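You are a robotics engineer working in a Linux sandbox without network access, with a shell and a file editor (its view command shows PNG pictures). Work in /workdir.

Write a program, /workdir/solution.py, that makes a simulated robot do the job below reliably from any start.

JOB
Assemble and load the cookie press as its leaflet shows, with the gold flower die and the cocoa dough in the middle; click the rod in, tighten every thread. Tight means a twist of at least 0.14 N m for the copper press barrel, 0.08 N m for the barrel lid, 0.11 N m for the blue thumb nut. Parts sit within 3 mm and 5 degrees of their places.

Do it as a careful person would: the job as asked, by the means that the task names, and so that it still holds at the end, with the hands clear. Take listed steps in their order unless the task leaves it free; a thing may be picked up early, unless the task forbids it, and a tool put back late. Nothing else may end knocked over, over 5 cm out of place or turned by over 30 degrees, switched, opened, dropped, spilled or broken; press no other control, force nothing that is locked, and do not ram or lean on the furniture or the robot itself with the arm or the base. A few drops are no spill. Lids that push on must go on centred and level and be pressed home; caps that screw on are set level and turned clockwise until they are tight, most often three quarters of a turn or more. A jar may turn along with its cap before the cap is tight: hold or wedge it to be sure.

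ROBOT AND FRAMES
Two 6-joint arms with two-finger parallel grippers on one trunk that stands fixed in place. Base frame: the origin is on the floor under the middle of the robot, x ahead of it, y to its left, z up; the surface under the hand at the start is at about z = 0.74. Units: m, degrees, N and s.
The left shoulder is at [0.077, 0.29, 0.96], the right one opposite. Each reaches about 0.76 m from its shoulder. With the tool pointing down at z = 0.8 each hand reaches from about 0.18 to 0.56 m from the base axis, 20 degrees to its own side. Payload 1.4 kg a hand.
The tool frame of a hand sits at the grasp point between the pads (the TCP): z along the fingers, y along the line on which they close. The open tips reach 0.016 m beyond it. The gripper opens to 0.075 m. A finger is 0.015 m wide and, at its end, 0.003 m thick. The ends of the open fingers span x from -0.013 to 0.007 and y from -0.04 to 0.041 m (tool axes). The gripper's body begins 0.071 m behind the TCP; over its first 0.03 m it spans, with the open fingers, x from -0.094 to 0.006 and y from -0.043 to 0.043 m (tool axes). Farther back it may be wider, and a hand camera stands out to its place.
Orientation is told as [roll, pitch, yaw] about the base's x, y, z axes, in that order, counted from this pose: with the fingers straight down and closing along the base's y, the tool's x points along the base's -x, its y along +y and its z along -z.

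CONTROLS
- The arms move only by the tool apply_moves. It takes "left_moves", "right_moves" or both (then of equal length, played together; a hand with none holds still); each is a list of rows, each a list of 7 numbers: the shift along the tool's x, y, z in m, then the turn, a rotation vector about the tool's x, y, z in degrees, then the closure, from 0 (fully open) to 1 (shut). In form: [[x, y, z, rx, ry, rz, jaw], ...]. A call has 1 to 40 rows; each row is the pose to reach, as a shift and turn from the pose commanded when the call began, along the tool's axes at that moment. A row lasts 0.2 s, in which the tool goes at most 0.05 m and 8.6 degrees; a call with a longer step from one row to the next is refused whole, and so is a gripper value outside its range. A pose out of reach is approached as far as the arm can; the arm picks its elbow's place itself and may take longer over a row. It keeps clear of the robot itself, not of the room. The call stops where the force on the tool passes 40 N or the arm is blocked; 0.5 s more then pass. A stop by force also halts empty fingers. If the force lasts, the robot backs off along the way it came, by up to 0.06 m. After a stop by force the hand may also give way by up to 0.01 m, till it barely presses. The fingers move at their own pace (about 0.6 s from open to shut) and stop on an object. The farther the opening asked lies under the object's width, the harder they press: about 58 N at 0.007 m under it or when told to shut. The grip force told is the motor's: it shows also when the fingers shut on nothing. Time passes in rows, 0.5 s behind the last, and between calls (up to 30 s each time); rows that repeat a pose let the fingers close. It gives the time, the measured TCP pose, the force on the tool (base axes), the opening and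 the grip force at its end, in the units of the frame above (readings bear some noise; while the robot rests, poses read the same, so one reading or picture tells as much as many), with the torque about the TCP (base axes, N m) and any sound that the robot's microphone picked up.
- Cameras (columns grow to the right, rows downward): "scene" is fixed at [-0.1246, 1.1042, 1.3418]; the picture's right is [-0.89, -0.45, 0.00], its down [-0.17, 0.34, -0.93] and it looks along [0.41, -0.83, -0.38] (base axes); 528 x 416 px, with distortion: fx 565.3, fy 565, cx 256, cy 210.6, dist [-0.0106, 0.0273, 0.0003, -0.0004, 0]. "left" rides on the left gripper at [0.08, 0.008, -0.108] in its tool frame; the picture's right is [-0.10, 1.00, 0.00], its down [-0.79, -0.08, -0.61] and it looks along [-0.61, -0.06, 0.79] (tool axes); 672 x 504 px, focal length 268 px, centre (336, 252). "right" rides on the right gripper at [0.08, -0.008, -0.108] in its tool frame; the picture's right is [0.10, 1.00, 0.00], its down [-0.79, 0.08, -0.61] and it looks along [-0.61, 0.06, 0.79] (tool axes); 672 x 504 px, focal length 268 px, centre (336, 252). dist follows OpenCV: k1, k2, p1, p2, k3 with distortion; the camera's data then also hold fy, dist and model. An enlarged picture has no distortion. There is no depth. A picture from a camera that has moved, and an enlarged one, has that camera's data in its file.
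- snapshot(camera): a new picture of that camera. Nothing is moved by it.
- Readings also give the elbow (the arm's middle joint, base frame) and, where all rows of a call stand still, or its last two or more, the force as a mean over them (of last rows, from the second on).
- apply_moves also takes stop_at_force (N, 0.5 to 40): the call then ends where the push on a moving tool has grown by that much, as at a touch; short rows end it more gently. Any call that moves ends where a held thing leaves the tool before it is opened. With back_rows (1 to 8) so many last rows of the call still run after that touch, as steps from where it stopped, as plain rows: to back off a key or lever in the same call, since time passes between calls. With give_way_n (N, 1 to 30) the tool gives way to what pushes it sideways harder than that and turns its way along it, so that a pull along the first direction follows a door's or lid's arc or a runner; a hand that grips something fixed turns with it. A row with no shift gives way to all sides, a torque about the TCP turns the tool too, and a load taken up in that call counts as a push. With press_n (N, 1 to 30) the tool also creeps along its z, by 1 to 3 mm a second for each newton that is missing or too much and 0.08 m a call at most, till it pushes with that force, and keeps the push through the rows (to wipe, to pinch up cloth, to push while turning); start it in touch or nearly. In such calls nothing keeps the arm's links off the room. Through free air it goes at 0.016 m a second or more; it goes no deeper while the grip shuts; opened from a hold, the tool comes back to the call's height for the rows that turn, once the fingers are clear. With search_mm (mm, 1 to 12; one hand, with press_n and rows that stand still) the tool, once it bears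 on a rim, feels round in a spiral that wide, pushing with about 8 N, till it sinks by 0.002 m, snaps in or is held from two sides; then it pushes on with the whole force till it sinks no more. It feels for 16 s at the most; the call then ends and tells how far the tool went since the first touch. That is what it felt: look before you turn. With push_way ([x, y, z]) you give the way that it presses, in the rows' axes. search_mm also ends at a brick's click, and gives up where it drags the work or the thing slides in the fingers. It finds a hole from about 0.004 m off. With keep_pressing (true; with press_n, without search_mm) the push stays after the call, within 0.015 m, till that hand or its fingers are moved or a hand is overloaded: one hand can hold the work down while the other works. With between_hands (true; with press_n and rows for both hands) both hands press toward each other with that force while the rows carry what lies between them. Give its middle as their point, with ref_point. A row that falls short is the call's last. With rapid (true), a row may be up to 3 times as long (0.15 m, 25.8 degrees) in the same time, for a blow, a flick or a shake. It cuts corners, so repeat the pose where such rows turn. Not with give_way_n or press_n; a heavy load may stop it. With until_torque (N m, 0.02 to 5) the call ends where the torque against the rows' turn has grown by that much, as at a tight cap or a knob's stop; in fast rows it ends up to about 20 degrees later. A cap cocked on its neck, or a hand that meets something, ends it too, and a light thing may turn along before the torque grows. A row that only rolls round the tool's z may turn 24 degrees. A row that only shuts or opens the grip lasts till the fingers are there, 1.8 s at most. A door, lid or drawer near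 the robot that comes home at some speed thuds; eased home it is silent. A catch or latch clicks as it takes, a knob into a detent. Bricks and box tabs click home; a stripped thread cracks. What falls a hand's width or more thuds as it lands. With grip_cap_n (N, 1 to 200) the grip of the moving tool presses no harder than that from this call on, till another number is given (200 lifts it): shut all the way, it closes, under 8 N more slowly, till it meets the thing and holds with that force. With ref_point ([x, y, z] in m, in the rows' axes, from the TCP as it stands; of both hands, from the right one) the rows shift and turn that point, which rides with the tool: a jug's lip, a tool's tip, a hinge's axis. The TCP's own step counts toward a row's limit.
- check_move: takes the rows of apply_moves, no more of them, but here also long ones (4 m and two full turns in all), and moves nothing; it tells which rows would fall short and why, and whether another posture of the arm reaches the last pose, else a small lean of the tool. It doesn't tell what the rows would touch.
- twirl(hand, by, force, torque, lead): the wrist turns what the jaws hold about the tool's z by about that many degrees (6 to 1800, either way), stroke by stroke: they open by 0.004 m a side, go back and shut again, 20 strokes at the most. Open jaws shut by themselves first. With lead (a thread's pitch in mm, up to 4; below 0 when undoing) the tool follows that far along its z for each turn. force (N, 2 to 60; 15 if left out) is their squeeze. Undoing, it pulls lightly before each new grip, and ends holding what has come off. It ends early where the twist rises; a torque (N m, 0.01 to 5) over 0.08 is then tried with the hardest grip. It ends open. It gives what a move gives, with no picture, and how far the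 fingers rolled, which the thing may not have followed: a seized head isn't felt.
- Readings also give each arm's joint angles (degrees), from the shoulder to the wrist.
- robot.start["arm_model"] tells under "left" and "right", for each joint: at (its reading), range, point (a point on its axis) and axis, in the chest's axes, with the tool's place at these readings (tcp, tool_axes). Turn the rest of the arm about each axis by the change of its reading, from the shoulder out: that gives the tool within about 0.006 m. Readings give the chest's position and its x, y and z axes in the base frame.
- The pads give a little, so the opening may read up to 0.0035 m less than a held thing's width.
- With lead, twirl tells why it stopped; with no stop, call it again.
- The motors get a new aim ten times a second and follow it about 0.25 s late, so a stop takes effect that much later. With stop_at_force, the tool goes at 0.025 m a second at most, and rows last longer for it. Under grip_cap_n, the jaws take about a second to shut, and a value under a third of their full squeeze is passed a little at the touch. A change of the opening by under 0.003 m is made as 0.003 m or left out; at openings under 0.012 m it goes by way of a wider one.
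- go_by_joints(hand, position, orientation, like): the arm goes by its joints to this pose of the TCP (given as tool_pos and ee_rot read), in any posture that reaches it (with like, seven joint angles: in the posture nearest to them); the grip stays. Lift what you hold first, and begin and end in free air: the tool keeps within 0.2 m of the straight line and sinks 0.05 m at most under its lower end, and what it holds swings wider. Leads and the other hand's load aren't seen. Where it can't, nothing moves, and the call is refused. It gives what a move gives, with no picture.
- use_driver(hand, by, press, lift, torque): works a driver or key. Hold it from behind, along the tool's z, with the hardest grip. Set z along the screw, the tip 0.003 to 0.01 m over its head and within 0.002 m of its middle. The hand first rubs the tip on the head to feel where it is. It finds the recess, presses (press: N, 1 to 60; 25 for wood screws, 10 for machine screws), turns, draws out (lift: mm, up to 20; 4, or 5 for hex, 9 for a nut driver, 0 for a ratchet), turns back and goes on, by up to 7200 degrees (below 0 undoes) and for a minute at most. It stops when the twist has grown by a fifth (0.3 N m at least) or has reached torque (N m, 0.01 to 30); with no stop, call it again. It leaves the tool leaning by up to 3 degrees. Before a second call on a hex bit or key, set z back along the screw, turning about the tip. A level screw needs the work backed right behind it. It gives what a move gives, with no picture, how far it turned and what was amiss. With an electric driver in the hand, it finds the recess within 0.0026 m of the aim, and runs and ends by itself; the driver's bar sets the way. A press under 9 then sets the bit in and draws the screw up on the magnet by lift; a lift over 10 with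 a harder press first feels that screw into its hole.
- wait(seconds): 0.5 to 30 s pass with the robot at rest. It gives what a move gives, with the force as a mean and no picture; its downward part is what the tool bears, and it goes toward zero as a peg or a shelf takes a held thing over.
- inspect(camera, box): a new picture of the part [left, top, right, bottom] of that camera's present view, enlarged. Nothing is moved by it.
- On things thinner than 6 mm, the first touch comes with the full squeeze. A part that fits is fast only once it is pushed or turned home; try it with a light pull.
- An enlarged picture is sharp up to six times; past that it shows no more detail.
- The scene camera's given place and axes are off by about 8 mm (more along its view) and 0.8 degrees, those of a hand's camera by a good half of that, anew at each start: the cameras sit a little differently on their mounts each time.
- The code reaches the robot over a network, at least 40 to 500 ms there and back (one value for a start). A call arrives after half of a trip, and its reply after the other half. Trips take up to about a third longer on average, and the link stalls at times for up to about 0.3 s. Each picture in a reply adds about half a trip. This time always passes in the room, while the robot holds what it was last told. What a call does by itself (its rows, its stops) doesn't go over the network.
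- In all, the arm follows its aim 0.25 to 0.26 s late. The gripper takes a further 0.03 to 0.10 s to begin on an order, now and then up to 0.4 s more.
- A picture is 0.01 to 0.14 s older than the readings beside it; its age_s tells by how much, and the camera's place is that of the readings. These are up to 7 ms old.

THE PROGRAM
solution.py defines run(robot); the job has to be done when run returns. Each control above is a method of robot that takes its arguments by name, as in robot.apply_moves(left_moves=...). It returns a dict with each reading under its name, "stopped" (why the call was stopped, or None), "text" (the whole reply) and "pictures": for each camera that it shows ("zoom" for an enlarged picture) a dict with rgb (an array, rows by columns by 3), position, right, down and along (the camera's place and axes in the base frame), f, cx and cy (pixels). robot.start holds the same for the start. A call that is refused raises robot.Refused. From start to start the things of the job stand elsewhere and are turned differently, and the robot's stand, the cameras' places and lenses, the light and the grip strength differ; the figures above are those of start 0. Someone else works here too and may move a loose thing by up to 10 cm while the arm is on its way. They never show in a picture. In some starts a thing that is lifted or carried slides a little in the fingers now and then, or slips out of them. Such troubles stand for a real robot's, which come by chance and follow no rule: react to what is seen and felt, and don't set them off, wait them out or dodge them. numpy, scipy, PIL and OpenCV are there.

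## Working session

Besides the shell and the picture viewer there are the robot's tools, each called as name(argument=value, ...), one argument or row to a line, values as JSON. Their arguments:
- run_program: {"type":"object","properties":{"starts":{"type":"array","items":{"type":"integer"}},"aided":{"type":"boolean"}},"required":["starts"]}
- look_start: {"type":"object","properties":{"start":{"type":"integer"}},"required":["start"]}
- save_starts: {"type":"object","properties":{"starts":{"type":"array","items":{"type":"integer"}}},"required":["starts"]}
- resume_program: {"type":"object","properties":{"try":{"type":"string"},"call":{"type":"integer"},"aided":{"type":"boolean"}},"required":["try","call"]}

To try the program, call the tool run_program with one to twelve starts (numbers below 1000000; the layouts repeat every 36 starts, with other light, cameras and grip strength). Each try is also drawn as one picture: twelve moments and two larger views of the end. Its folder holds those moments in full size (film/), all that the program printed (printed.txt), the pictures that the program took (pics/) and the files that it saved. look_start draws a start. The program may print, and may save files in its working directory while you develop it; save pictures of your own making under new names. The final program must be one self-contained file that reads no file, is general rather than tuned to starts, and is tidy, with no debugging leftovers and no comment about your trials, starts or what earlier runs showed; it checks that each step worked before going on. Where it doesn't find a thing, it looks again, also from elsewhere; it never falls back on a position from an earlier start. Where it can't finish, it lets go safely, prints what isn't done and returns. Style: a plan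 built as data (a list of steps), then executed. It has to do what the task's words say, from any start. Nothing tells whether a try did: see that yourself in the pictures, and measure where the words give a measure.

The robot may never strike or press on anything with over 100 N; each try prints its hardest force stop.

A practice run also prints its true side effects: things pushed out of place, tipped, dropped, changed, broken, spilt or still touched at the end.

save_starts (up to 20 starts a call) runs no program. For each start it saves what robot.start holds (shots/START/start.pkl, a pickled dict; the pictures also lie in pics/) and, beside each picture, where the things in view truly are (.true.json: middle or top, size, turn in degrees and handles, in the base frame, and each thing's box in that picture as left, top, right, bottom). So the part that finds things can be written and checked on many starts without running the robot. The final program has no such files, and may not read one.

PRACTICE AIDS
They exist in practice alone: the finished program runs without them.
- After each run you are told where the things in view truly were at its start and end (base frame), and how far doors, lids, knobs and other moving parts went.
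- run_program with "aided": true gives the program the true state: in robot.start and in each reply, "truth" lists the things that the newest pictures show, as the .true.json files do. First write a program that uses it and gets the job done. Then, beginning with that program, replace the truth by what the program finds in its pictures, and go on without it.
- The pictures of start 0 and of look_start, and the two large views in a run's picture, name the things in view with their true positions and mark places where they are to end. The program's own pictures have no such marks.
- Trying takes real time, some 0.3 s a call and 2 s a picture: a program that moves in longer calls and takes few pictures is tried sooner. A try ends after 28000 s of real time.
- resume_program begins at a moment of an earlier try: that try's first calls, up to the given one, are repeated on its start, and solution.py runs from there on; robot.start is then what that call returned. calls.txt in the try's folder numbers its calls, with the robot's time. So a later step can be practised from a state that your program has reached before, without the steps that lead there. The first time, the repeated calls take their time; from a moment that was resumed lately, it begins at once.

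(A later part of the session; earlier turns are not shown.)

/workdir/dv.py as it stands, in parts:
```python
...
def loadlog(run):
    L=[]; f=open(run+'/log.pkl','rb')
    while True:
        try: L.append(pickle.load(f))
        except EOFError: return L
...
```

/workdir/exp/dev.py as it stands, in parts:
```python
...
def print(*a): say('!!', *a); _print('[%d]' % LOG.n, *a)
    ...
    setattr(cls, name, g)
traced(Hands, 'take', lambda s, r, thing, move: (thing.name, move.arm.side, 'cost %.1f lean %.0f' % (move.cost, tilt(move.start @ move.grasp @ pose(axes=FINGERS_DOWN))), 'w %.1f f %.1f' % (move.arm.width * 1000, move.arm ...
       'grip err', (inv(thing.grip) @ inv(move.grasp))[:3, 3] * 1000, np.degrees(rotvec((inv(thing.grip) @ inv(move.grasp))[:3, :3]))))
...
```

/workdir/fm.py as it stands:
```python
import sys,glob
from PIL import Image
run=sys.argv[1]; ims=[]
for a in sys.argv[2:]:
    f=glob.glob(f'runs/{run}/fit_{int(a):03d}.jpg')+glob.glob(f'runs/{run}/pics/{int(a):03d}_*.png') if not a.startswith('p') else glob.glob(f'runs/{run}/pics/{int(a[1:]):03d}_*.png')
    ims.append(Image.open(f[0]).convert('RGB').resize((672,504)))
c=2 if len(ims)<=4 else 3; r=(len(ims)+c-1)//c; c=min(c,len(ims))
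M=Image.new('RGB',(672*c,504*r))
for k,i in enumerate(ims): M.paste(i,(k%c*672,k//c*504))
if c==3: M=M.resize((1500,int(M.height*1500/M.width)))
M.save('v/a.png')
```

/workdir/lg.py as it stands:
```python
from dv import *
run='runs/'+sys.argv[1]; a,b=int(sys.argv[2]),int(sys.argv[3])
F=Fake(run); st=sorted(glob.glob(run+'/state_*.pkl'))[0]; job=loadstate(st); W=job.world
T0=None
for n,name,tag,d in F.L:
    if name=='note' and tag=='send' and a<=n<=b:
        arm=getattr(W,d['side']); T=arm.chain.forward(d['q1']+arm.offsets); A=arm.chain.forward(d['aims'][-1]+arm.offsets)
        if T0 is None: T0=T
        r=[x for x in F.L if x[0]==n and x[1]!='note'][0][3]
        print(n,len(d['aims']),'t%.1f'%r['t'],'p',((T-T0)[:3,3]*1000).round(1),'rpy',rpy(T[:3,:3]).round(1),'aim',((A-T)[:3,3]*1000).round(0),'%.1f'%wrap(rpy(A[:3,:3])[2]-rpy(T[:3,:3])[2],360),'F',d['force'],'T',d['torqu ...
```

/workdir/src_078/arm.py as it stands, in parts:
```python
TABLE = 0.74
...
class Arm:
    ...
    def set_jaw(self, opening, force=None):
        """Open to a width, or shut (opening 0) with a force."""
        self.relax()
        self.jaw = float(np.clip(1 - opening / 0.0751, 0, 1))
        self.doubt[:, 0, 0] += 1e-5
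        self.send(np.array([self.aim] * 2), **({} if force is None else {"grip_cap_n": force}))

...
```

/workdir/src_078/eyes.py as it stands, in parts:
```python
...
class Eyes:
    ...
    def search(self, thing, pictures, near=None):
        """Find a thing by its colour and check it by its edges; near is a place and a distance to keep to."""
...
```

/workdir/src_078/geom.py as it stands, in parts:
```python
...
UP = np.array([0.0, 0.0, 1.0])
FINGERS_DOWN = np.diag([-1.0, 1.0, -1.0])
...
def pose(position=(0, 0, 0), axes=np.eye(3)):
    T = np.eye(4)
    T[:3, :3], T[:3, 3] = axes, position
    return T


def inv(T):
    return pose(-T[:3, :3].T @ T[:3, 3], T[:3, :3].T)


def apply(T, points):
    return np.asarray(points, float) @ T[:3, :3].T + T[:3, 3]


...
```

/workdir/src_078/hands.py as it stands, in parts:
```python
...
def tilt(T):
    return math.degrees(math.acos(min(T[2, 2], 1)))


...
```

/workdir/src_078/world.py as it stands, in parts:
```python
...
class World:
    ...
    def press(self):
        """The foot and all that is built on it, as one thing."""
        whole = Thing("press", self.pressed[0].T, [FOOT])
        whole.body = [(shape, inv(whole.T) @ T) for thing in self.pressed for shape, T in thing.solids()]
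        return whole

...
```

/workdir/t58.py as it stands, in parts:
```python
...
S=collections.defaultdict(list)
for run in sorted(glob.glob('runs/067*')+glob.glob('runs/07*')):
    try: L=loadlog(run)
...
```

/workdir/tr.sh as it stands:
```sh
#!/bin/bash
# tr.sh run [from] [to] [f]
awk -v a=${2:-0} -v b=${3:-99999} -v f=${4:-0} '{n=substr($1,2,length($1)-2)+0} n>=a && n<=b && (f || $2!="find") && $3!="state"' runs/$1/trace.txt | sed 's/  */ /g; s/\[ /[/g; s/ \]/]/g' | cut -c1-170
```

```bash
cd /workdir && ./tr.sh 078_start38 110 200 | cut -c1-150; echo;  ./tr.sh 078_start39 225 300 | cut -c1-150; for s in 31 32 33 35 37 38 39; do echo "$s lowers $(grep -c ' lower ' runs/078_start$s/trace.txt) caught $(grep caught runs/078_start$s/trace.txt | awk '{printf "%s%s ",$1,$3}') flicks $(grep -c flick runs/078_start$s/trace.txt) results $(grep twist runs/078_start$s/trace.txt | grep -v 'result None' | awk '{printf "%s:%s/%s ",$3,$7,substr($9,1,5)}')"; done
```

```text
[114] lower from 29.7 to 14.7 reached 23.8 off [0.28 -0.49] tilt 88.3 F [0.5 -0.1 -0.6]
[128] STOPPED stopped in row 7 (left hand): the held thing left the tool; the commanded pose is now the measured one
[128] !! insert barrel: the left arm was stopped: stopped in row 7 (left hand): the held thing left the tool; the commanded pose is now the measured o
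[154] take barrel left cost 13.6 lean 48 w 47.2 f 58.0 grip err [-0.82 -0.46 -0.3] [-0.1 -0.14 -0.04]
[160] sight barrel shift [0. -0.04 0.26] at [-1.05 -2.21 41.18]
[163] sight barrel shift [0.12 -0.38 0.06] at [-0.02 -0.7 36.26]
[168] lower from 36.8 to 25.3 reached 31.1 off [0.03 1.43] tilt 0.7 F [-1.6 1.5 -0.6]
[169] sight barrel shift [0.58 0.52 0.06] at [-0.47 0.52 30.34]
[173] in_place barrel True [0.76 0.2 30.74] tilt 0.6
[173] == step 4 screw barrel
[176] level barrel 30.6 tilt 0.1
[190] twist barrel asked 230 screwed 230 result None tq [-0.11 -0.19 0.] F [-2.4 -0.1 3.7] w 46.8

[239] take honey left cost 6.6 lean 27 w 38.5 f 2.6 grip err [1.57 0.09 -0.65] [-0.05 0.61 0.17]
[240] STOPPED stopped in row 16 (left hand): the held thing left the tool; the commanded pose is now the measured one
[240] !! insert honey: the left arm was stopped: stopped in row 16 (left hand): the held thing left the tool; the commanded pose is now the measured o
[247] lower from 6.0 to -9.0 reached 1.2 off [2.65 -1.77] tilt 0.5 F [0.1 0.6 -1.6]
[263] take honey left cost 1.8 lean 0 w 38.8 f 1.2 grip err [-1.96 0.14 1.38] [0.13 1.82 -0.19]
[269] sight honey shift [-0.86 -1.35 0.42] at [2.07 0.98 143.18]
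[273] sight honey shift [-0.37 0.25 -0.03] at [1.07 -0.25 141.41]
[280] lower from 142.0 to 125.0 reached 126.7 off [0.47 -0.24] tilt 1.1 F [2.9 -0.7 0.6]
[281] HEARD heard: thud
[285] in_place honey True [0.27 0.42 21.17] tilt 0.4
[285] == step 6 insert cocoa
[296] take cocoa left cost 4.2 lean 10 w 38.8 f 0.8 grip err [1.87 0.15 3.93] [0.13 -0.18 0.09]
31 lowers 14 caught  flicks 21 results barrel:718/0.290 lid:719/0.205 nut:2153/0.210 
32 lowers 12 caught  flicks 27 results barrel:718/0.290 lid:723/0.225 nut:2158/0.205 
33 lowers 14 caught  flicks 27 results barrel:637/0.03 barrel:724/0.290 lid:722/0.395 nut:2153/0.225 
35 lowers 15 caught [521]False  flicks 21 results barrel:718/0.315 lid:722/0.205 nut:2206/0.205 
37 lowers 21 caught [555]False [736]False [752]False [767]False [782]False [796]False [813]False  flicks 16 results barrel:727/0.345 lid:722/0.395 nut:2182/0.21 
38 lowers 14 caught  flicks 23 results barrel:718/0.27 lid:723/0.245 nut:2196/0.25 
39 lowers 13 caught  flicks 23 results barrel:717/0.290 lid:723/0.27 nut:2178/0.24 
```

```bash
cd /workdir && ./tr.sh 078_start37 715 835 1 | cut -c1-140 | grep -v "find nut" | head -90
```

```text
[720] take nut left cost 3.2 lean 10 w 24.6 f 23.2 grip err [0.35 -0.16 0.72] [-0.06 0.19 -0.19]
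[723] find foot sup 0.78 seen 517 shift [-0.6 0.08 1.79] turn [-0.02 0.02 -0.]
[724] find rod sup 0.92 seen 19 shift [-0.75 -0.91 0.26] turn [-1.03 0.14 -0.71]
[726] find press sup 0.75 seen 182 shift [1.09 -1.7 0.03] turn [0.02 -0.03 0.02]
[726] sight nut shift [0. 0. 0.] at [-1.24 0.25 222.58]
[730] find press sup 0.77 seen 188 shift [1.17 -1.92 0.03] turn [-0.01 -0.01 0.02]
[730] sight nut shift [0. 0. 0.] at [0.5 -0.2 216.56]
[734] lower from 218.2 to 207.7 reached 216.7 off [1.41 -0.41] tilt 1.0 F [1.3 -1.2 2.5]
[736] find press sup 0.74 seen 1030 shift [-0.45 -0.53 1.14] turn [0.05 0. -0.16]
[736] find press sup 0.50 seen 1010 shift [-0.47 -0.3 -2.24] turn [0.02 -0.08 0.02]
[736] caught False
[739] find foot sup 0.81 seen 658 shift [-0.78 -1.78 1.71] turn [-0.11 -0.02 -0.]
[740] find rod sup 0.91 seen 19 shift [-0.41 -0.6 0.07] turn [-0.53 0.41 -5.45]
[743] find press sup 0.78 seen 153 shift [1.78 0.68 0.29] turn [-0.01 0.02 -0.]
[743] sight nut shift [0. 0. 0.] at [0.67 -0.48 219.86]
[745] find press sup 0.70 seen 168 shift [0.77 0.1 -0.23] turn [-0.02 -0. -0.02]
[745] sight nut shift [0. 0. 0.] at [0.54 -0.33 216.22]
[750] lower from 218.2 to 207.7 reached 216.8 off [0.82 -0.98] tilt 0.3 F [-1.1 1.3 1.2]
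[752] find press sup 0.75 seen 979 shift [0.52 0.83 0.7] turn [0.05 0.04 -0.03]
[752] find press sup 0.48 seen 956 shift [-0.71 0.03 -1.65] turn [-0.27 -0.01 -0.05]
[752] caught False
[755] find foot sup 0.82 seen 604 shift [0.08 1.04 1.8] turn [0.1 -0.07 0.]
[756] find rod sup 0.91 seen 19 shift [-0.12 0.03 0.04] turn [-0.29 0.11 -2.86]
[759] find press sup 0.71 seen 160 shift [0.98 1.12 -0.2] turn [-0. -0.07 0.05]
[759] sight nut shift [0. 0. 0.] at [-0.92 1.03 219.59]
[762] find press sup 0.70 seen 172 shift [1.2 1.33 -0.23] turn [0.01 -0.05 0.06]
[762] sight nut shift [0. 0. 0.] at [-0.95 0.92 216.96]
[765] lower from 218.3 to 207.8 reached 215.3 off [1.01 0.27] tilt 0.5 F [-1.3 0.1 0.]
[767] find press sup 0.75 seen 970 shift [0.46 1.28 0.57] turn [-0.08 0.17 0.1]
[767] find press sup 0.40 seen 951 shift [1.09 0.71 -1.06] turn [-0.01 0.02 0.11]
[767] caught False
[770] find foot sup 0.81 seen 615 shift [-0.3 0.04 1.88] turn [-0.03 -0. -0.]
[771] find rod sup 0.91 seen 19 shift [-0.19 -0.41 0.01] turn [-0.28 0.19 -1.97]
[774] find press sup 0.71 seen 162 shift [1.05 -0.44 -0.37] turn [-0.05 -0.02 0.01]
[774] sight nut shift [0. 0. 0.] at [1.42 -1.45 215.61]
[777] find press sup 0.71 seen 162 shift [1.07 -0.6 -0.16] turn [-0.1 0.04 0.]
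[777] sight nut shift [0. 0. 0.] at [1.52 -1.1 215.61]
[780] lower from 218.4 to 207.9 reached 216.7 off [-0.59 0.17] tilt 0.1 F [-0.6 0.4 1.6]
[782] find press sup 0.75 seen 966 shift [-0.06 0.55 0.49] turn [-0.03 0.17 -0.05]
[782] find press sup 0.45 seen 955 shift [-1.33 -0.1 -2.16] turn [-0.19 0.12 -0.1]
[782] caught False
[786] find foot sup 0.82 seen 689 shift [-0.44 0.26 1.64] turn [-0. 0.04 -0.]
[787] find rod sup 0.86 seen 19 shift [-0.14 0.29 -0.1] turn [-0.06 -0.14 -8.39]
[790] find press sup 0.71 seen 166 shift [1.08 1.35 -0.85] turn [-0.04 -0.02 0.04]
[790] sight nut shift [0. 0. 0.] at [0.97 0.64 215.21]
[794] lower from 218.3 to 207.8 reached 216.7 off [0.47 0.11] tilt 0.4 F [-1. -0.1 1.6]
[796] find press sup 0.74 seen 982 shift [0.41 1.29 0.56] turn [0.02 0.17 0.02]
[796] find press sup 0.45 seen 958 shift [-0.33 1.4 -2.07] turn [-0.01 -0.07 0.18]
[796] caught False
[800] find foot sup 0.81 seen 626 shift [-0.13 0.49 1.95] turn [0.03 -0.02 -0.]
[801] find rod sup 0.86 seen 19 shift [0.04 -0.66 0.01] turn [-0.58 0.34 3.69]
[804] find press sup 0.73 seen 161 shift [0.49 -0.03 -0.32] turn [0.01 -0.02 0.02]
[804] sight nut shift [0. 0. 0.] at [-0.9 -0.53 218.99]
[807] find press sup 0.72 seen 166 shift [0.66 0.32 -0.02] turn [0. -0.02 0.02]
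[807] sight nut shift [0. 0. 0.] at [-0.17 -1.18 217.37]
[811] lower from 218.3 to 207.8 reached 215.5 off [-0.49 0.29] tilt 0.2 F [-0.9 1.4 1.7]
[813] find press sup 0.74 seen 971 shift [-0.05 0.47 0.44] turn [-0.01 0.17 -0.02]
[813] find press sup 0.43 seen 954 shift [-1.08 0.67 -2.87] turn [-0.01 0.01 0.08]
[813] caught False
[816] find foot sup 0.82 seen 643 shift [-0.26 0.24 1.68] turn [0.02 -0. -0.]
[817] find rod sup 0.85 seen 19 shift [-0.06 -0.13 -0.06] turn [-0.12 -0. 0.34]
[820] find press sup 0.69 seen 170 shift [1.02 -0.19 -0.14] turn [-0.01 -0.01 0.01]
[820] sight nut shift [0. 0. 0.] at [-2.63 1.11 220.05]
[826] find press sup 0.71 seen 172 shift [0.81 0.06 -0.33] turn [-0.01 -0.01 0.02]
[826] sight nut shift [0. 0. 0.] at [-1.42 1.01 215.97]
[830] lower from 218.3 to 207.8 reached 213.1 off [-0.81 -0.93] tilt 0.3 F [1.9 0.1 1.6]
[833] find foot sup 0.77 seen 835 shift [-0.17 1.28 1.9] turn [0.01 0.06 -0.]
[834] in_place nut True [-0.81 0.36 211.06] tilt 1.4
[834] == step 16 screw nut
```

```bash
cd /workdir && python3 fm.py 078_start37 723 724 730 745 790 826
```

```text
(no output)
```

View /workdir/v/a.png

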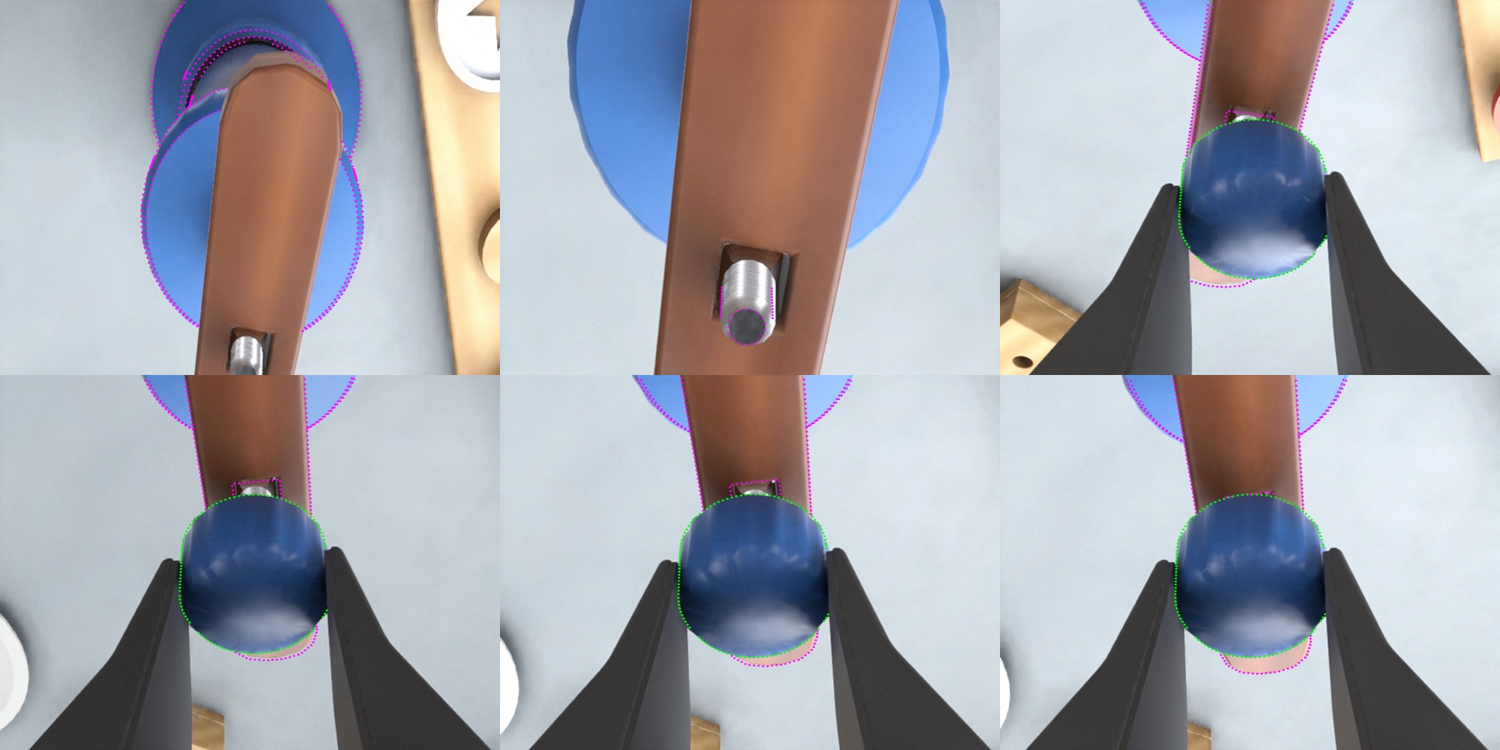

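```bash
cd /workdir && cat > t68.py <<'E'
from dv import *
import re
for run in sorted(glob.glob('runs/067*')+glob.glob('runs/07[0-38]*')):
    try: L=loadlog(run); T=open(run+'/trace.txt').read().splitlines()
    except Exception as e: continue
    a=[k for k,l in enumerate(T) if 'step 15' in l]; b=[k for k,l in enumerate(T) if 'step 16' in l]
    if not a: continue
    seg=T[a[0]:b[0] if b else None]; n0=int(seg[0][1:].split(']')[0])
    finds=[x[3] for x in L if x[1]=='note' and x[2]=='find' and x[3]['n']>n0]
    out=[]
    for l in seg:
        m=re.match(r'\[(\d+)\]\s+lower from (2\d\d\.\d) to [\d.]+ reached ([\d.]+)',l)
        if not m: continue
        n=int(m.group(1)); rod=[d for d in finds if d['name']=='rod' and d['n']<n][-1]; nut=[d for d in finds if d['name']=='nut' and d['n']<n][-1]
        foot=[d for d in finds if d['name']=='foot' and d['n']<n][-1]; press=[d for d in finds if d['name']=='press' and d['n']<n]
        ax=np.array([np.cross(nut['tool'][:3,1],UP),nut['tool'][:3,1]])
        stud=apply(rod['T'],0.094*UP); rel=nut['T'][:3,3]-stud
        sh=sum((d['T']-d['guess'])[:3,3] for d in press[-1:])
        out.append('%s%+.1f,%+.1f h%.1f s%+.1f,%+.1f'%('*' if float(m.group(3))-(stud[2]-TABLE)*1000<-1.2 or l is [x for x in seg if ' lower ' in x][-1] else ' ',*(ax@rel*1000),float(m.group(3))-(stud[2]-TABLE)*1000,*(ax@sh*1000)))
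    g=inv(nut['tool'])@nut['T']
    print(run[5:].replace('start',''),'stud %.1f'%((stud[2]-TABLE)*1000),'lean %.0f'%tilt(nut['tool']@pose(axes=FINGERS_DOWN)),'|'.join(out))
E
python3 t68.py
```

```text
Traceback (most recent call last):
  File "/workdir/t68.py", line 20, in <module>
    g=inv(nut['tool'])@nut['T']
          ^^^
NameError: name 'nut' is not defined. Did you mean: 'out'?
```

```bash
cd /workdir && sed -i "s/^    g=inv(nut.*/    if not out: continue/" t68.py && python3 t68.py
```

```text
073_24 stud 214.2 lean 8  +2.4,-0.9 h1.3 s-0.1,+0.1| +2.3,+0.7 h1.7 s+0.3,-0.1|*-0.7,+1.3 h-2.1 s-0.1,+0.3
073_25 stud 212.9 lean 26  +2.2,-1.1 h1.8 s+0.7,-0.7| +2.7,-2.2 h2.5 s+0.1,-0.2| +0.3,-1.4 h2.3 s+0.3,+0.3| +4.6,-2.4 h2.7 s+0.2,-0.1| +3.5,-1.7 h0.7 s-0.0,+1.1| +0.3,-0.8 h1.0 s+3.4,-2.2|*-1.8,-0.0 h-0.9 s+1.5,-0.9
073_26 stud 214.4 lean 7  +2.9,-0.9 h1.6 s+1.1,+0.4| +4.8,-0.3 h1.9 s+0.4,+0.8|*-0.7,-0.3 h-2.1 s+0.6,+0.5
073_27 stud 213.6 lean 8 *+0.6,-0.2 h-1.1 s+2.2,+0.0
073_29 stud 214.9 lean 6 *-0.6,+0.4 h-2.8 s+0.2,-0.2
073_30 stud 213.7 lean 5 *+1.8,-0.8 h-2.6 s-0.5,-0.5
078_31 stud 215.1 lean 6 *+0.0,-0.2 h-2.3 s+1.5,-0.6
078_32 stud 216.3 lean 2 *+0.5,-0.3 h-3.7 s+1.6,-1.0
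078_33 stud 213.2 lean 2 *+0.5,+0.1 h-1.5 s+1.0,+0.1
078_35 stud 215.8 lean 7 *-0.0,+0.3 h-2.3 s+2.6,-1.0
078_37 stud 214.6 lean 9  +0.8,-0.2 h2.2 s+1.6,-1.5| +1.1,-0.3 h2.2 s+0.6,+0.5| -0.7,+0.3 h0.6 s+0.5,+1.8| +2.3,-0.2 h1.9 s+1.1,-0.1| +0.8,+0.8 h2.1 s+0.3,+1.7| +0.6,-1.2 h0.8 s+0.5,+0.6|*-1.6,+0.1 h-1.5 s+0.7,+0.4
078_38 stud 214.6 lean 9 *+0.9,+0.0 h-2.2 s+2.6,-1.3
078_39 stud 214.1 lean 7 *-0.2,+0.3 h-1.9 s+2.8,-1.0
```

```bash
cd /workdir && cat > t69.py <<'E'
import re,glob,collections
R=collections.defaultdict(list)
for run in sorted(glob.glob('runs/067*')+glob.glob('runs/07[0-38]*')):
    try: T=open(run+'/trace.txt').read().splitlines()
    except: continue
    step=None; c=collections.Counter()
    for l in T:
        m=re.search(r'== step (\d+) (\w+) (\w+)',l)
        if m: step=m.group(1)+m.group(3) if m.group(2)=='insert' else None
        m=re.search(r'lower from ([\d.]+)',l)
        if m and step and float(m.group(1))>33 and not (step=='3barrel' and float(m.group(1))<33): c[step]+=1
    for k,v in c.items(): R[k].append((v,run[5:].replace('start','')))
for k,v in R.items(): print(k,len(v),[x for x in v if x[0]>1])
E
python3 t69.py; ./tr.sh 078_start35 505 545 | cut -c1-150; ./tr.sh 078_start37 540 575 | cut -c1-150;  ./tr.sh 078_start33 190 250 | cut -c1-150
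```

```text
2die 42 []
3barrel 41 [(2, '073_26'), (2, '073_29')]
5honey 38 [(2, '067_5')]
6cocoa 38 []
7honey 35 []
8piston 35 [(3, '072_18'), (3, '073_26')]
9rod 34 [(14, '067_3'), (2, '067_6'), (2, '072_21'), (2, '073_25'), (2, '078_37')]
11lid 26 [(2, '070_10'), (11, '071_11'), (2, '071_15'), (2, '073_25'), (2, '078_35'), (2, '078_37')]
13handle 10 [(2, '067_6'), (2, '071_8')]
14nut 9 []
14handle 13 [(2, '073_27'), (2, '078_32'), (2, '078_33'), (2, '078_35')]
15nut 13 [(3, '073_24'), (7, '073_25'), (3, '073_26'), (7, '078_37')]
[519] lower from 205.4 to 127.4 reached 170.7 off [-1.19 -0.55] tilt 0.6 F [-2.1 0.9 -1.5]
[521] caught False
[529] sight lid shift [-1.07 -0.89 0.1] at [0.11 1.43 207.05]
[531] sight lid shift [0.65 -0.85 0.71] at [-0.51 0.44 203.1]
[534] sight lid shift [-0. 0.14 0.24] at [0.19 -1.29 203.09]
[542] sight lid shift [-0.25 -0.2 -0.29] at [0.11 -0.1 204.42]
[553] lower from 203.1 to 125.1 reached 177.5 off [-1.12 0.29] tilt 0.4 F [-1.8 1. -0.3]
[555] caught False
[563] sight lid shift [-0.17 -1.98 0.04] at [-0.01 1.74 204.87]
[566] sight lid shift [0.01 0.31 -0.06] at [1.19 -0.84 204.37]
[195] twist barrel asked 235 screwed 469 result None tq [0.04 -0.06 -0.08] F [-1.9 2.2 3.8] w 46.8
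[207] twist barrel asked 211 screwed 637 result 0.03 tq [-0.07 -0.11 -0.03] F [-0.5 0.6 6.5] w 47.3
[230] twist barrel asked 70 screwed 706 result None tq [-0.08 -0.08 -0.09] F [-0.1 -0.3 5.8] w 47.0
[244] twist barrel asked 70 screwed 724 result 0.29000000000000004 tq [-0.01 -0.03 -0.04] F [-1.3 -1. 8.] w 47.0
[250] level barrel 24.0 tilt 0.4
[250] == step 5 insert honey
```

```bash
cd /workdir && ./tr.sh 078_start39 236 262 1 | cut -c1-150; python3 lg.py 078_start39 238 243 | cut -c1-260; python3 lg.py 078_start38 126 130 | cut -c1-260; grep -c "left the tool" runs/0[5-7]*/trace.txt | grep -v ":0"; grep -h "not in the fingers" runs/0[6-7]*/trace.txt | grep '!!'
```

```text
[239] find honey sup 0.81 seen 150 shift [0.33 -0.49 0.61] turn [-0.78 -0.61 -0.01]
[239] take honey left cost 6.6 lean 27 w 38.5 f 2.6 grip err [1.57 0.09 -0.65] [-0.05 0.61 0.17]
[240] STOPPED stopped in row 16 (left hand): the held thing left the tool; the commanded pose is now the measured one
[240] !! insert honey: the left arm was stopped: stopped in row 16 (left hand): the held thing left the tool; the commanded pose is now the measured o
[247] lower from 6.0 to -9.0 reached 1.2 off [2.65 -1.77] tilt 0.5 F [0.1 0.6 -1.6]
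[250] find honey sup 0.84 seen 157 shift [0.36 0.87 1.21] turn [0.16 0.06 -0.]
[252] find honey sup 0.85 seen 152 shift [-2.84 2.33 0.64] turn [-0.45 -0.06 0.]
[255] find honey sup 0.79 seen 150 shift [0.27 -0.04 -0.67] turn [-0.17 -0.14 0.]
238 5 t378.0 p [0. 0. 0.] rpy [ -0.3 -27.5 -44.2] aim [ 3. -4. 15.] -0.1 F [-0.1  0.2 -2.1] T [-0.02 -0.03  0.01] w38.5 
240 18 t382.2 p [-89.2 211.3 117.5] rpy [ -0.1 -26.6 -30.9] aim [-9. 16.  2.] 1.5 F [-0.8 -0.1 -0.3] T [0.   0.01 0.02] w38.5 
242 8 t385.2 p [-82.3 123.   -7.5] rpy [  0.  -25.5 -44.5] aim [ 3. -7. -1.] -0.8 F [-1.   1.1  0.3] T [0.04 0.   0.01] w38.5 
243 6 t386.9 p [-78.9 117.8 -30.9] rpy [ -0.1 -26.6 -45.2] aim [-3. -1. -5.] -0.4 F [0.3 0.8 0. ] T [0.   0.04 0.06] w38.5 
126 1 t239.9 p [0. 0. 0.] rpy [ -0.4 -49.6  28.4] aim [ 4. -2.  3.] 0.9 F [ 0.4  0.1 -1. ] T [-0.04  0.01 -0.06] w64.1 
127 2 t241.6 p [ 0.8 -0.1  0.1] rpy [ -0.7 -49.6  28.6] aim [ 3. -2.  3.] 0.7 F [ 0.72 -0.68 -0.52] T [0.02 0.03 0.02] w47.2 
128 8 t243.3 p [ 3.5 -3.4 45.7] rpy [ -1.8 -49.8  29.5] aim [ 4. -1. 14.] 0.9 F [ 0.5  0.9 -2.1] T [-0.05 -0.01 -0.01] w0.0 
129 1 t244.1 p [ 3.6 -2.9 45.3] rpy [ -1.7 -49.8  29.4] aim [ 4. -3.  4.] 1.2 F [-0.1  -0.17  0.28] T [0.01 0.02 0.01] w0.0 
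130 2 t245.5 p [ 3.5 -2.9 45.3] rpy [ -1.7 -49.8  29.4] aim [ 4. -3.  4.] 1.2 F [-0.4   0.49 -0.34] T [-0.02 -0.02 -0.03] w64.1 
runs/060_start0/trace.txt:2
runs/071_start14/trace.txt:1
runs/071_start9/trace.txt:2
runs/073_start25/trace.txt:1
runs/073_start26/trace.txt:2
runs/078_start33/trace.txt:1
runs/078_start38/trace.txt:2
runs/078_start39/trace.txt:2
[273] !! insert honey: the honey is not in the fingers
[323] !! insert honey: the honey is not in the fingers
[306] !! insert honey: the honey is not in the fingers
```

```bash
cd /workdir && grep -H -B2 -A3 "STOPPED.*left the tool" runs/078_start33/trace.txt runs/073_start25/trace.txt runs/073_start26/trace.txt runs/071_start14/trace.txt runs/071_start9/trace.txt | sed 's#runs/##; s#/trace.txt##; s/  */ /g' | cut -c1-150; grep -l "not in the fingers" runs/0[6-7]*/trace.txt; python3 fm.py 078_start39 239 250
```

```text
078_start33-[293] find cocoa sup 0.71 seen 154 shift [-1.36 -1.58 0.91] turn [-0.26 0.14 0. ]
078_start33-[299] find cocoa sup 0.66 seen 151 shift [ 1.31 0.19 -0.6 ] turn [-0.11 -0.16 0. ]
078_start33:[307] STOPPED stopped in row 1 (left hand): the held thing left the tool; the commanded pose is now the measured one
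078_start33-[310] find cocoa sup 0.82 seen 144 shift [-0.01 -0.27 0.96] turn [-1.86 -0.74 0. ]
078_start33-[310] take cocoa left cost 3.2 lean 0 w 38.6 f 3.1 grip err [-1.06 0.15 -1.68] [0.09 2.23 0.03]
078_start33-[313] find cocoa sup 0.82 seen 144 shift [-0.01 0.01 0.05] turn [-0.09 -0.16 -0. ]
--
073_start25-[272] find cocoa sup 0.73 seen 155 shift [ 0.21 -2.36 0.85] turn [-0.14 0.07 0. ]
073_start25-[276] find cocoa sup 0.67 seen 153 shift [0.62 0.53 0.95] turn [-0.17 0.02 0. ]
073_start25:[287] STOPPED stopped in row 1 (left hand): the held thing left the tool; the commanded pose is now the measured one
073_start25-[290] find cocoa sup 0.81 seen 145 shift [ 0.49 -0.52 -0.11] turn [0.29 1.3 0.01]
073_start25-[290] take cocoa left cost 3.6 lean 10 w 38.5 f 3.5 grip err [-2.14 0.12 -1.96] [ 0.43 -1.2 -0.07]
073_start25-[293] find cocoa sup 0.82 seen 146 shift [-0.04 0.02 0.06] turn [-0.04 0.12 0.04]
--
073_start26-[98] find die sup 0.83 seen 385 shift [0.08 0.04 0.48] turn [0.03 0.03 0. ]
073_start26-[98] take die left cost 3.1 lean 0 w 45.9 f 16.4 grip err [ 1.3 -0.02 0.95] [ 0.01 -0.51 0.04]
073_start26:[99] STOPPED stopped in row 17 (left hand): the held thing left the tool; the commanded pose is now the measured one
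073_start26-[99] !! insert die: the left arm was stopped: stopped in row 17 (left hand): the held thing left the tool; the commanded pose is now the m
073_start26-[104] find foot sup 0.76 seen 540 shift [ 0.12 1.21 -0.31] turn [-0.01 -0.06 0. ]
073_start26-[105] find die sup 0.35 seen 264 shift [-0.82 0.93 -4.28] turn [-1.16 1.58 0. ]
--
071_start14-[314] find honey sup 0.77 seen 155 shift [0.19 0.22 1.34] turn [-0.05 0.15 0. ]
071_start14-[321] HEARD heard: crash
071_start14:[321] STOPPED stopped in row 1 (left hand): the held thing left the tool; the commanded pose is now the measured one
071_start14-[322] !! insert honey: the honey is not between the fingers
071_start14-[352] find honey sup 0.28 seen 122 shift [ 4.57 -6.29 -0.17] turn [-0.09 -0.02 0. ]
071_start14-[353] find honey sup 0.22 seen 114 shift [-14.41 2.11 0.64] turn [ 0.07 0.04 -0. ]
--
071_start9-[127] find barrel sup 0.89 seen 288 shift [ 1.12 -0.12 -0.2 ] turn [-0.35 0.12 0.04]
071_start9-[127] find barrel sup 0.46 seen 822 shift [ 0.51 -0.46 0.43] turn [ 0.25 -0.09 -0.1 ]
071_start9:[132] STOPPED stopped in row 7 (left hand): the held thing left the tool; the commanded pose is now the measured one
071_start9-[132] !! insert barrel: the left arm was stopped: stopped in row 7 (left hand): the held thing left the tool; the commanded pose is now the
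071_start9-[147] find barrel sup 0.90 seen 405 shift [-0.72 -1.8 0.47] turn [-0.63 0.23 -0.04]
071_start9-[147] find barrel sup 0.46 seen 648 shift [-0.98 -1.72 0.5 ] turn [ 0.36 -0.13 0.15]
runs/060_start0/trace.txt
runs/067_start2/trace.txt
runs/067_start4/trace.txt
```

View /workdir/v/a.png

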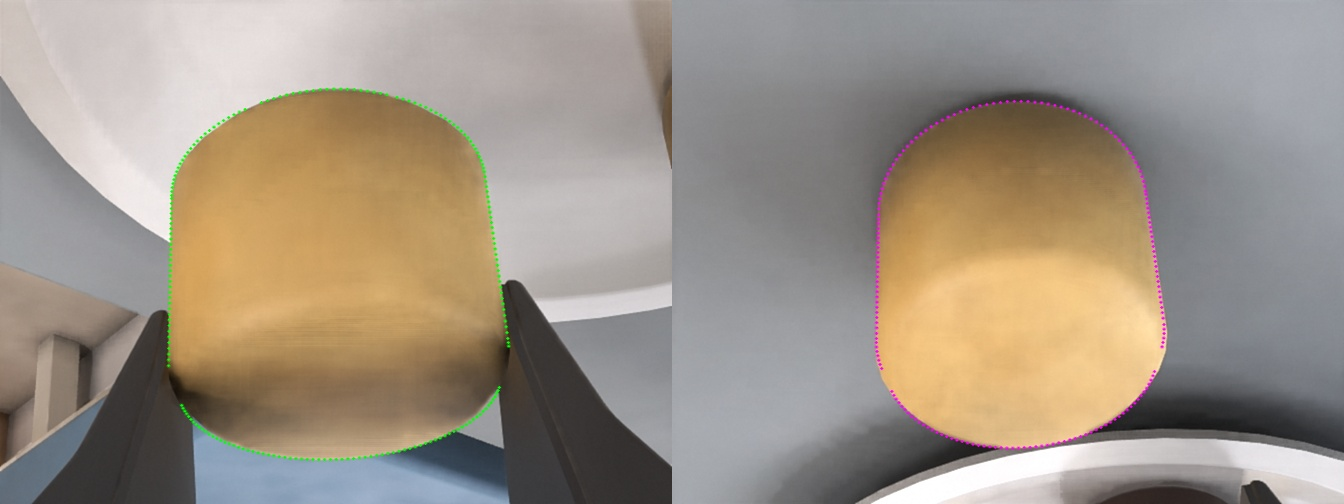

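```bash
cd /workdir; cat > t70.py <<'E'
from dv import *
import re
for run in sorted(glob.glob('runs/078*')):
    L=loadlog(run); T=open(run+'/trace.txt').read().splitlines(); R={x[0]:x[3] for x in L if x[1] in('apply_moves','wait')}; K={x[0]:x[1] for x in L if x[1] in('apply_moves','wait')}
    for l in T:
        m=re.match(r'\[(\d+)\]\s+twist (\w+) asked \d+ screwed (\d+) result (0\.[1-9])',l)
        if m:
            n=int(m.group(1)); print(run[-2:],m.group(2),m.group(3),' '.join(('w' if K[k]=='wait' else '')+'%.2f'%R[k]['left_torque'][2] for k in range(n-11,n+1) if k in R))
E
python3 t70.py | sort -k2,2 -s
```

```text
31 barrel 718 -0.05 0.09 0.04 0.09 0.09 0.18 0.21 0.26 w0.24 0.27 w0.31 0.04
32 barrel 718 0.00 -0.01 0.07 0.04 0.10 0.09 0.12 0.20 0.22 0.31 w0.27 -0.06
33 barrel 724 -0.05 -0.05 0.00 -0.03 0.03 0.21 0.24 0.23 0.31 w0.27 -0.04
34 barrel 717 -0.04 0.02 0.07 0.08 0.08 0.07 0.16 0.21 0.20 0.29 w0.29 -0.02
35 barrel 718 0.00 0.00 0.06 0.08 0.05 0.07 0.12 0.15 0.22 0.32 w0.31 -0.13
37 barrel 727 0.06 0.07 0.08 0.10 0.18 0.21 0.13 0.24 0.24 0.35 w0.34 0.06
38 barrel 718 0.01 0.01 0.09 0.09 0.10 0.14 0.22 0.23 0.23 0.26 w0.28 -0.08
39 barrel 717 0.00 -0.01 0.06 0.06 0.06 0.12 0.16 0.18 0.19 0.28 w0.30 -0.05
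31 lid 719 0.02 0.03 0.08 0.08 0.09 0.12 0.17 0.14 0.17 0.21 w0.20 0.08
32 lid 723 -0.01 0.02 0.05 0.06 0.10 0.12 0.14 0.16 0.20 0.26 w0.19 0.01
33 lid 722 0.09 0.08 0.06 0.04 0.12 0.14 0.17 0.21 w0.18 0.42 w0.37 -0.06
34 lid 717 -0.04 -0.03 0.09 0.06 0.09 0.11 0.14 0.20 0.16 0.22 w0.23 -0.10
35 lid 722 0.03 0.04 0.05 0.11 0.13 0.13 0.21 w0.17 0.16 0.23 w0.18 -0.08
37 lid 722 0.00 0.09 0.07 0.06 0.07 0.11 0.14 0.17 0.19 0.42 w0.37 -0.05
38 lid 723 -0.01 0.03 0.04 0.05 0.15 0.13 0.12 0.19 0.20 0.26 w0.23 -0.02
39 lid 723 0.03 0.04 0.05 0.11 0.11 0.13 0.16 0.21 w0.18 0.25 w0.29 -0.02
31 nut 2153 0.00 0.01 0.05 0.03 0.04 0.06 0.01 0.13 0.16 0.23 w0.19 0.05
32 nut 2158 0.01 0.04 0.03 0.04 0.05 0.10 0.15 0.21 w0.16 0.26 w0.15 -0.04
33 nut 2153 0.00 -0.01 0.04 0.06 0.09 0.06 0.03 0.11 0.20 0.26 w0.19 -0.06
35 nut 2206 -0.01 -0.05 -0.01 -0.03 -0.03 0.16 0.14 0.15 0.21 w0.20 0.08
37 nut 2182 0.07 0.07 0.18 0.14 0.13 0.14 0.12 0.05 0.19 0.24 w0.18 -0.02
38 nut 2196 w0.19 0.02 0.01 0.01 0.03 -0.02 0.01 0.07 0.25 w0.25 -0.01
39 nut 2178 0.05 0.14 0.14 0.11 0.11 0.17 0.18 0.15 0.18 0.23 w0.25 0.02
```

```bash
cd /workdir && cat > t71.py <<'E'
from dv import *
import re
for run in sorted(glob.glob('runs/078*')+glob.glob('runs/073*')):
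    L=loadlog(run); T=open(run+'/trace.txt').read().splitlines(); R={x[0]:x for x in L if x[1] in('apply_moves','wait')}
    ends=[(int(m.group(1)),m.group(2),m.group(3)) for m in (re.match(r'\[(\d+)\]\s+twist nut asked (\d+) screwed (\d+)',l) for l in T) if m]
    if not ends: continue
    out=[]
    for n,asked,sc in ends[-3:]:
        k=n; seq=[]
        while 'grip_cap_n' not in R[k][2]: seq.append(('w' if R[k][1]=='wait' else '')+'%.0f'%(100*R[k][3]['left_torque'][2])); k-=1
        out.append(' '.join(seq[::-1])+' ->'+sc)
    print(run[5:].replace('start',''),' | '.join(out))
E
python3 t71.py
```

```text
073_24 3 3 ->2026 | 9 ->2119 | 3 1 8 7 12 17 25 w19 2 ->2153
073_25 9 5 ->2071 | 3 ->2120 | 6 3 5 6 7 18 21 w19 20 19 13 23 w19 1 ->2173
073_26 2 5 ->2033 | 4 ->2120 | 8 9 2 6 13 22 w16 28 w19 5 ->2153
073_27 6 3 ->2083 | 7 ->2119 | 0 5 2 3 3 4 7 4 8 11 20 27 w20 -2 ->2177
073_29 6 6 ->2092 | 5 ->2119 | 7 4 3 8 3 15 13 22 w14 19 9 8 18 25 w16 -1 ->2182
073_30 4 4 ->2090 | 4 ->2119 | 6 8 8 7 10 16 13 17 22 w16 21 w25 -1 ->2168
078_31 4 1 ->2084 | 4 ->2120 | 3 4 6 1 13 16 23 w19 5 ->2153
078_32 9 4 ->1943 | 4 4 ->2120 | 4 3 4 5 10 15 21 w16 26 w15 -4 ->2158
078_33 8 8 ->1991 | 8 4 ->2115 | 4 6 9 6 3 11 20 26 w19 -6 ->2153
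078_35 5 ->2119 | 6 4 6 5 8 9 21 w13 21 w17 14 16 13 18 18 12 ->2188 | 16 14 15 21 w20 8 ->2206
078_37 1 2 ->2072 | 2 ->2119 | 2 6 6 7 7 18 14 13 14 12 5 19 24 w18 -2 ->2182
078_38 -1 ->2120 | 2 5 2 8 9 17 12 17 19 18 19 12 17 21 w19 ->2187 | 7 25 w25 -1 ->2196
078_39 3 4 ->2095 | 3 ->2120 | 5 3 5 14 14 11 11 17 18 15 18 23 w25 2 ->2178
```

```bash
cd /workdir && for s in 31 32 33 35 37 38 39; do echo $s $(grep read_square runs/078_start$s/trace.txt | awk '{print $4}'); done; ls runs/078_start35; ./tr.sh 078_start35 925 967 1 | cut -c1-140 | tail -22
```

```text
31 88.7 89.4
32 44.1 44.2 44.0
33 88.3 88.7 88.9
35 12.2 12.6 12.5
37 59.4 59.7
38 0.2 0.4
39 28.7 29.0
calls.txt
film
film.png
fit_052.jpg
fit_056.jpg
fit_060.jpg
fit_062.jpg
fit_071.jpg
fit_073.jpg
fit_078.jpg
fit_083.jpg
fit_085.jpg
fit_093.jpg
fit_095.jpg
fit_098.jpg
fit_104.jpg
fit_106.jpg
fit_107.jpg
fit_110.jpg
fit_116.jpg
fit_119.jpg
fit_123.jpg
fit_126.jpg
fit_127.jpg
fit_129.jpg
fit_131.jpg
fit_137.jpg
fit_139.jpg
fit_149.jpg
fit_152.jpg
fit_156.jpg
fit_163.jpg
fit_166.jpg
fit_167.jpg
fit_170.jpg
fit_173.jpg
fit_181.jpg
fit_187.jpg
fit_190.jpg
fit_191.jpg
fit_193.jpg
fit_194.jpg
fit_197.jpg
fit_211.jpg
fit_225.jpg
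fit_238.jpg
fit_256.jpg
fit_257.jpg
fit_259.jpg
fit_261.jpg
fit_270.jpg
fit_272.jpg
fit_273.jpg
fit_275.jpg
fit_279.jpg
fit_290.jpg
fit_291.jpg
fit_293.jpg
fit_297.jpg
fit_309.jpg
fit_311.jpg
fit_312.jpg
fit_315.jpg
fit_320.jpg
fit_331.jpg
fit_332.jpg
fit_334.jpg
fit_337.jpg
fit_344.jpg
fit_346.jpg
fit_347.jpg
fit_350.jpg
fit_355.jpg
fit_366.jpg
fit_367.jpg
fit_370.jpg
fit_371.jpg
fit_382.jpg
fit_386.jpg
fit_390.jpg
fit_392.jpg
fit_393.jpg
fit_396.jpg
fit_401.jpg
fit_412.jpg
fit_413.jpg
fit_415.jpg
fit_419.jpg
fit_427.jpg
fit_429.jpg
fit_430.jpg
fit_431.jpg
fit_434.jpg
fit_438.jpg
fit_450.jpg
fit_451.jpg
fit_453.jpg
fit_454.jpg
fit_481.jpg
fit_484.jpg
fit_490.jpg
fit_492.jpg
fit_493.jpg
fit_494.jpg
fit_497.jpg
fit_502.jpg
fit_504.jpg
fit_521.jpg
fit_524.jpg
fit_525.jpg
fit_526.jpg
fit_529.jpg
fit_531.jpg
fit_534.jpg
fit_563.jpg
fit_564.jpg
fit_566.jpg
fit_567.jpg
fit_570.jpg
fit_585.jpg
fit_600.jpg
fit_614.jpg
fit_636.jpg
fit_637.jpg
fit_639.jpg
fit_640.jpg
fit_643.jpg
fit_648.jpg
fit_652.jpg
fit_654.jpg
fit_655.jpg
fit_656.jpg
fit_659.jpg
fit_662.jpg
fit_667.jpg
fit_677.jpg
fit_678.jpg
fit_679.jpg
fit_682.jpg
fit_686.jpg
fit_701.jpg
fit_702.jpg
fit_704.jpg
fit_707.jpg
fit_713.jpg
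fit_715.jpg
fit_716.jpg
fit_717.jpg
fit_720.jpg
fit_723.jpg
fit_731.jpg
fit_732.jpg
fit_736.jpg
fit_738.jpg
fit_743.jpg
fit_744.jpg
fit_745.jpg
fit_748.jpg
fit_756.jpg
fit_763.jpg
fit_770.jpg
fit_777.jpg
fit_784.jpg
fit_791.jpg
fit_798.jpg
fit_806.jpg
fit_813.jpg
fit_820.jpg
fit_828.jpg
fit_836.jpg
fit_844.jpg
fit_851.jpg
fit_859.jpg
fit_866.jpg
fit_874.jpg
fit_881.jpg
fit_889.jpg
fit_898.jpg
fit_908.jpg
fit_916.jpg
fit_924.jpg
fit_947.jpg
fit_963.jpg
fit_964.jpg
log.pkl
pics
printed.txt
solution.py
state_01.pkl
state_02.pkl
state_03.pkl
state_04.pkl
state_05.pkl
state_06.pkl
state_07.pkl
state_08.pkl
state_09.pkl
state_10.pkl
state_11.pkl
state_12.pkl
state_13.pkl
state_14.pkl
state_15.pkl
state_16.pkl
state_17.pkl
state_18.pkl
trace.txt
[943] twist nut asked 70 screwed 2188 result None tq [0.01 0.05 0.12] F [-2.9 0.4 0.1] w 24.9
[947] find nut sup 0.73 seen 95 shift [0.22 -0.64 0.75] turn [0.01 0.04 0.]
[956] twist nut asked 70 screwed 2206 result 0.20500000000000002 tq [0.01 0.1 0.08] F [3. 0.2 1.] w 24.6
[963] find foot sup 0.82 seen 741 shift [0.08 0.95 2.48] turn [-0.08 0.06 0.]
[964] find nut sup 0.72 seen 97 shift [-1.57 -2.12 1.62] turn [2.76 1.03 -0.02]
[964] level nut 207.4 tilt 2.9
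[964] == step 17 leave press
[967] !! done t 1417 real 2297
```

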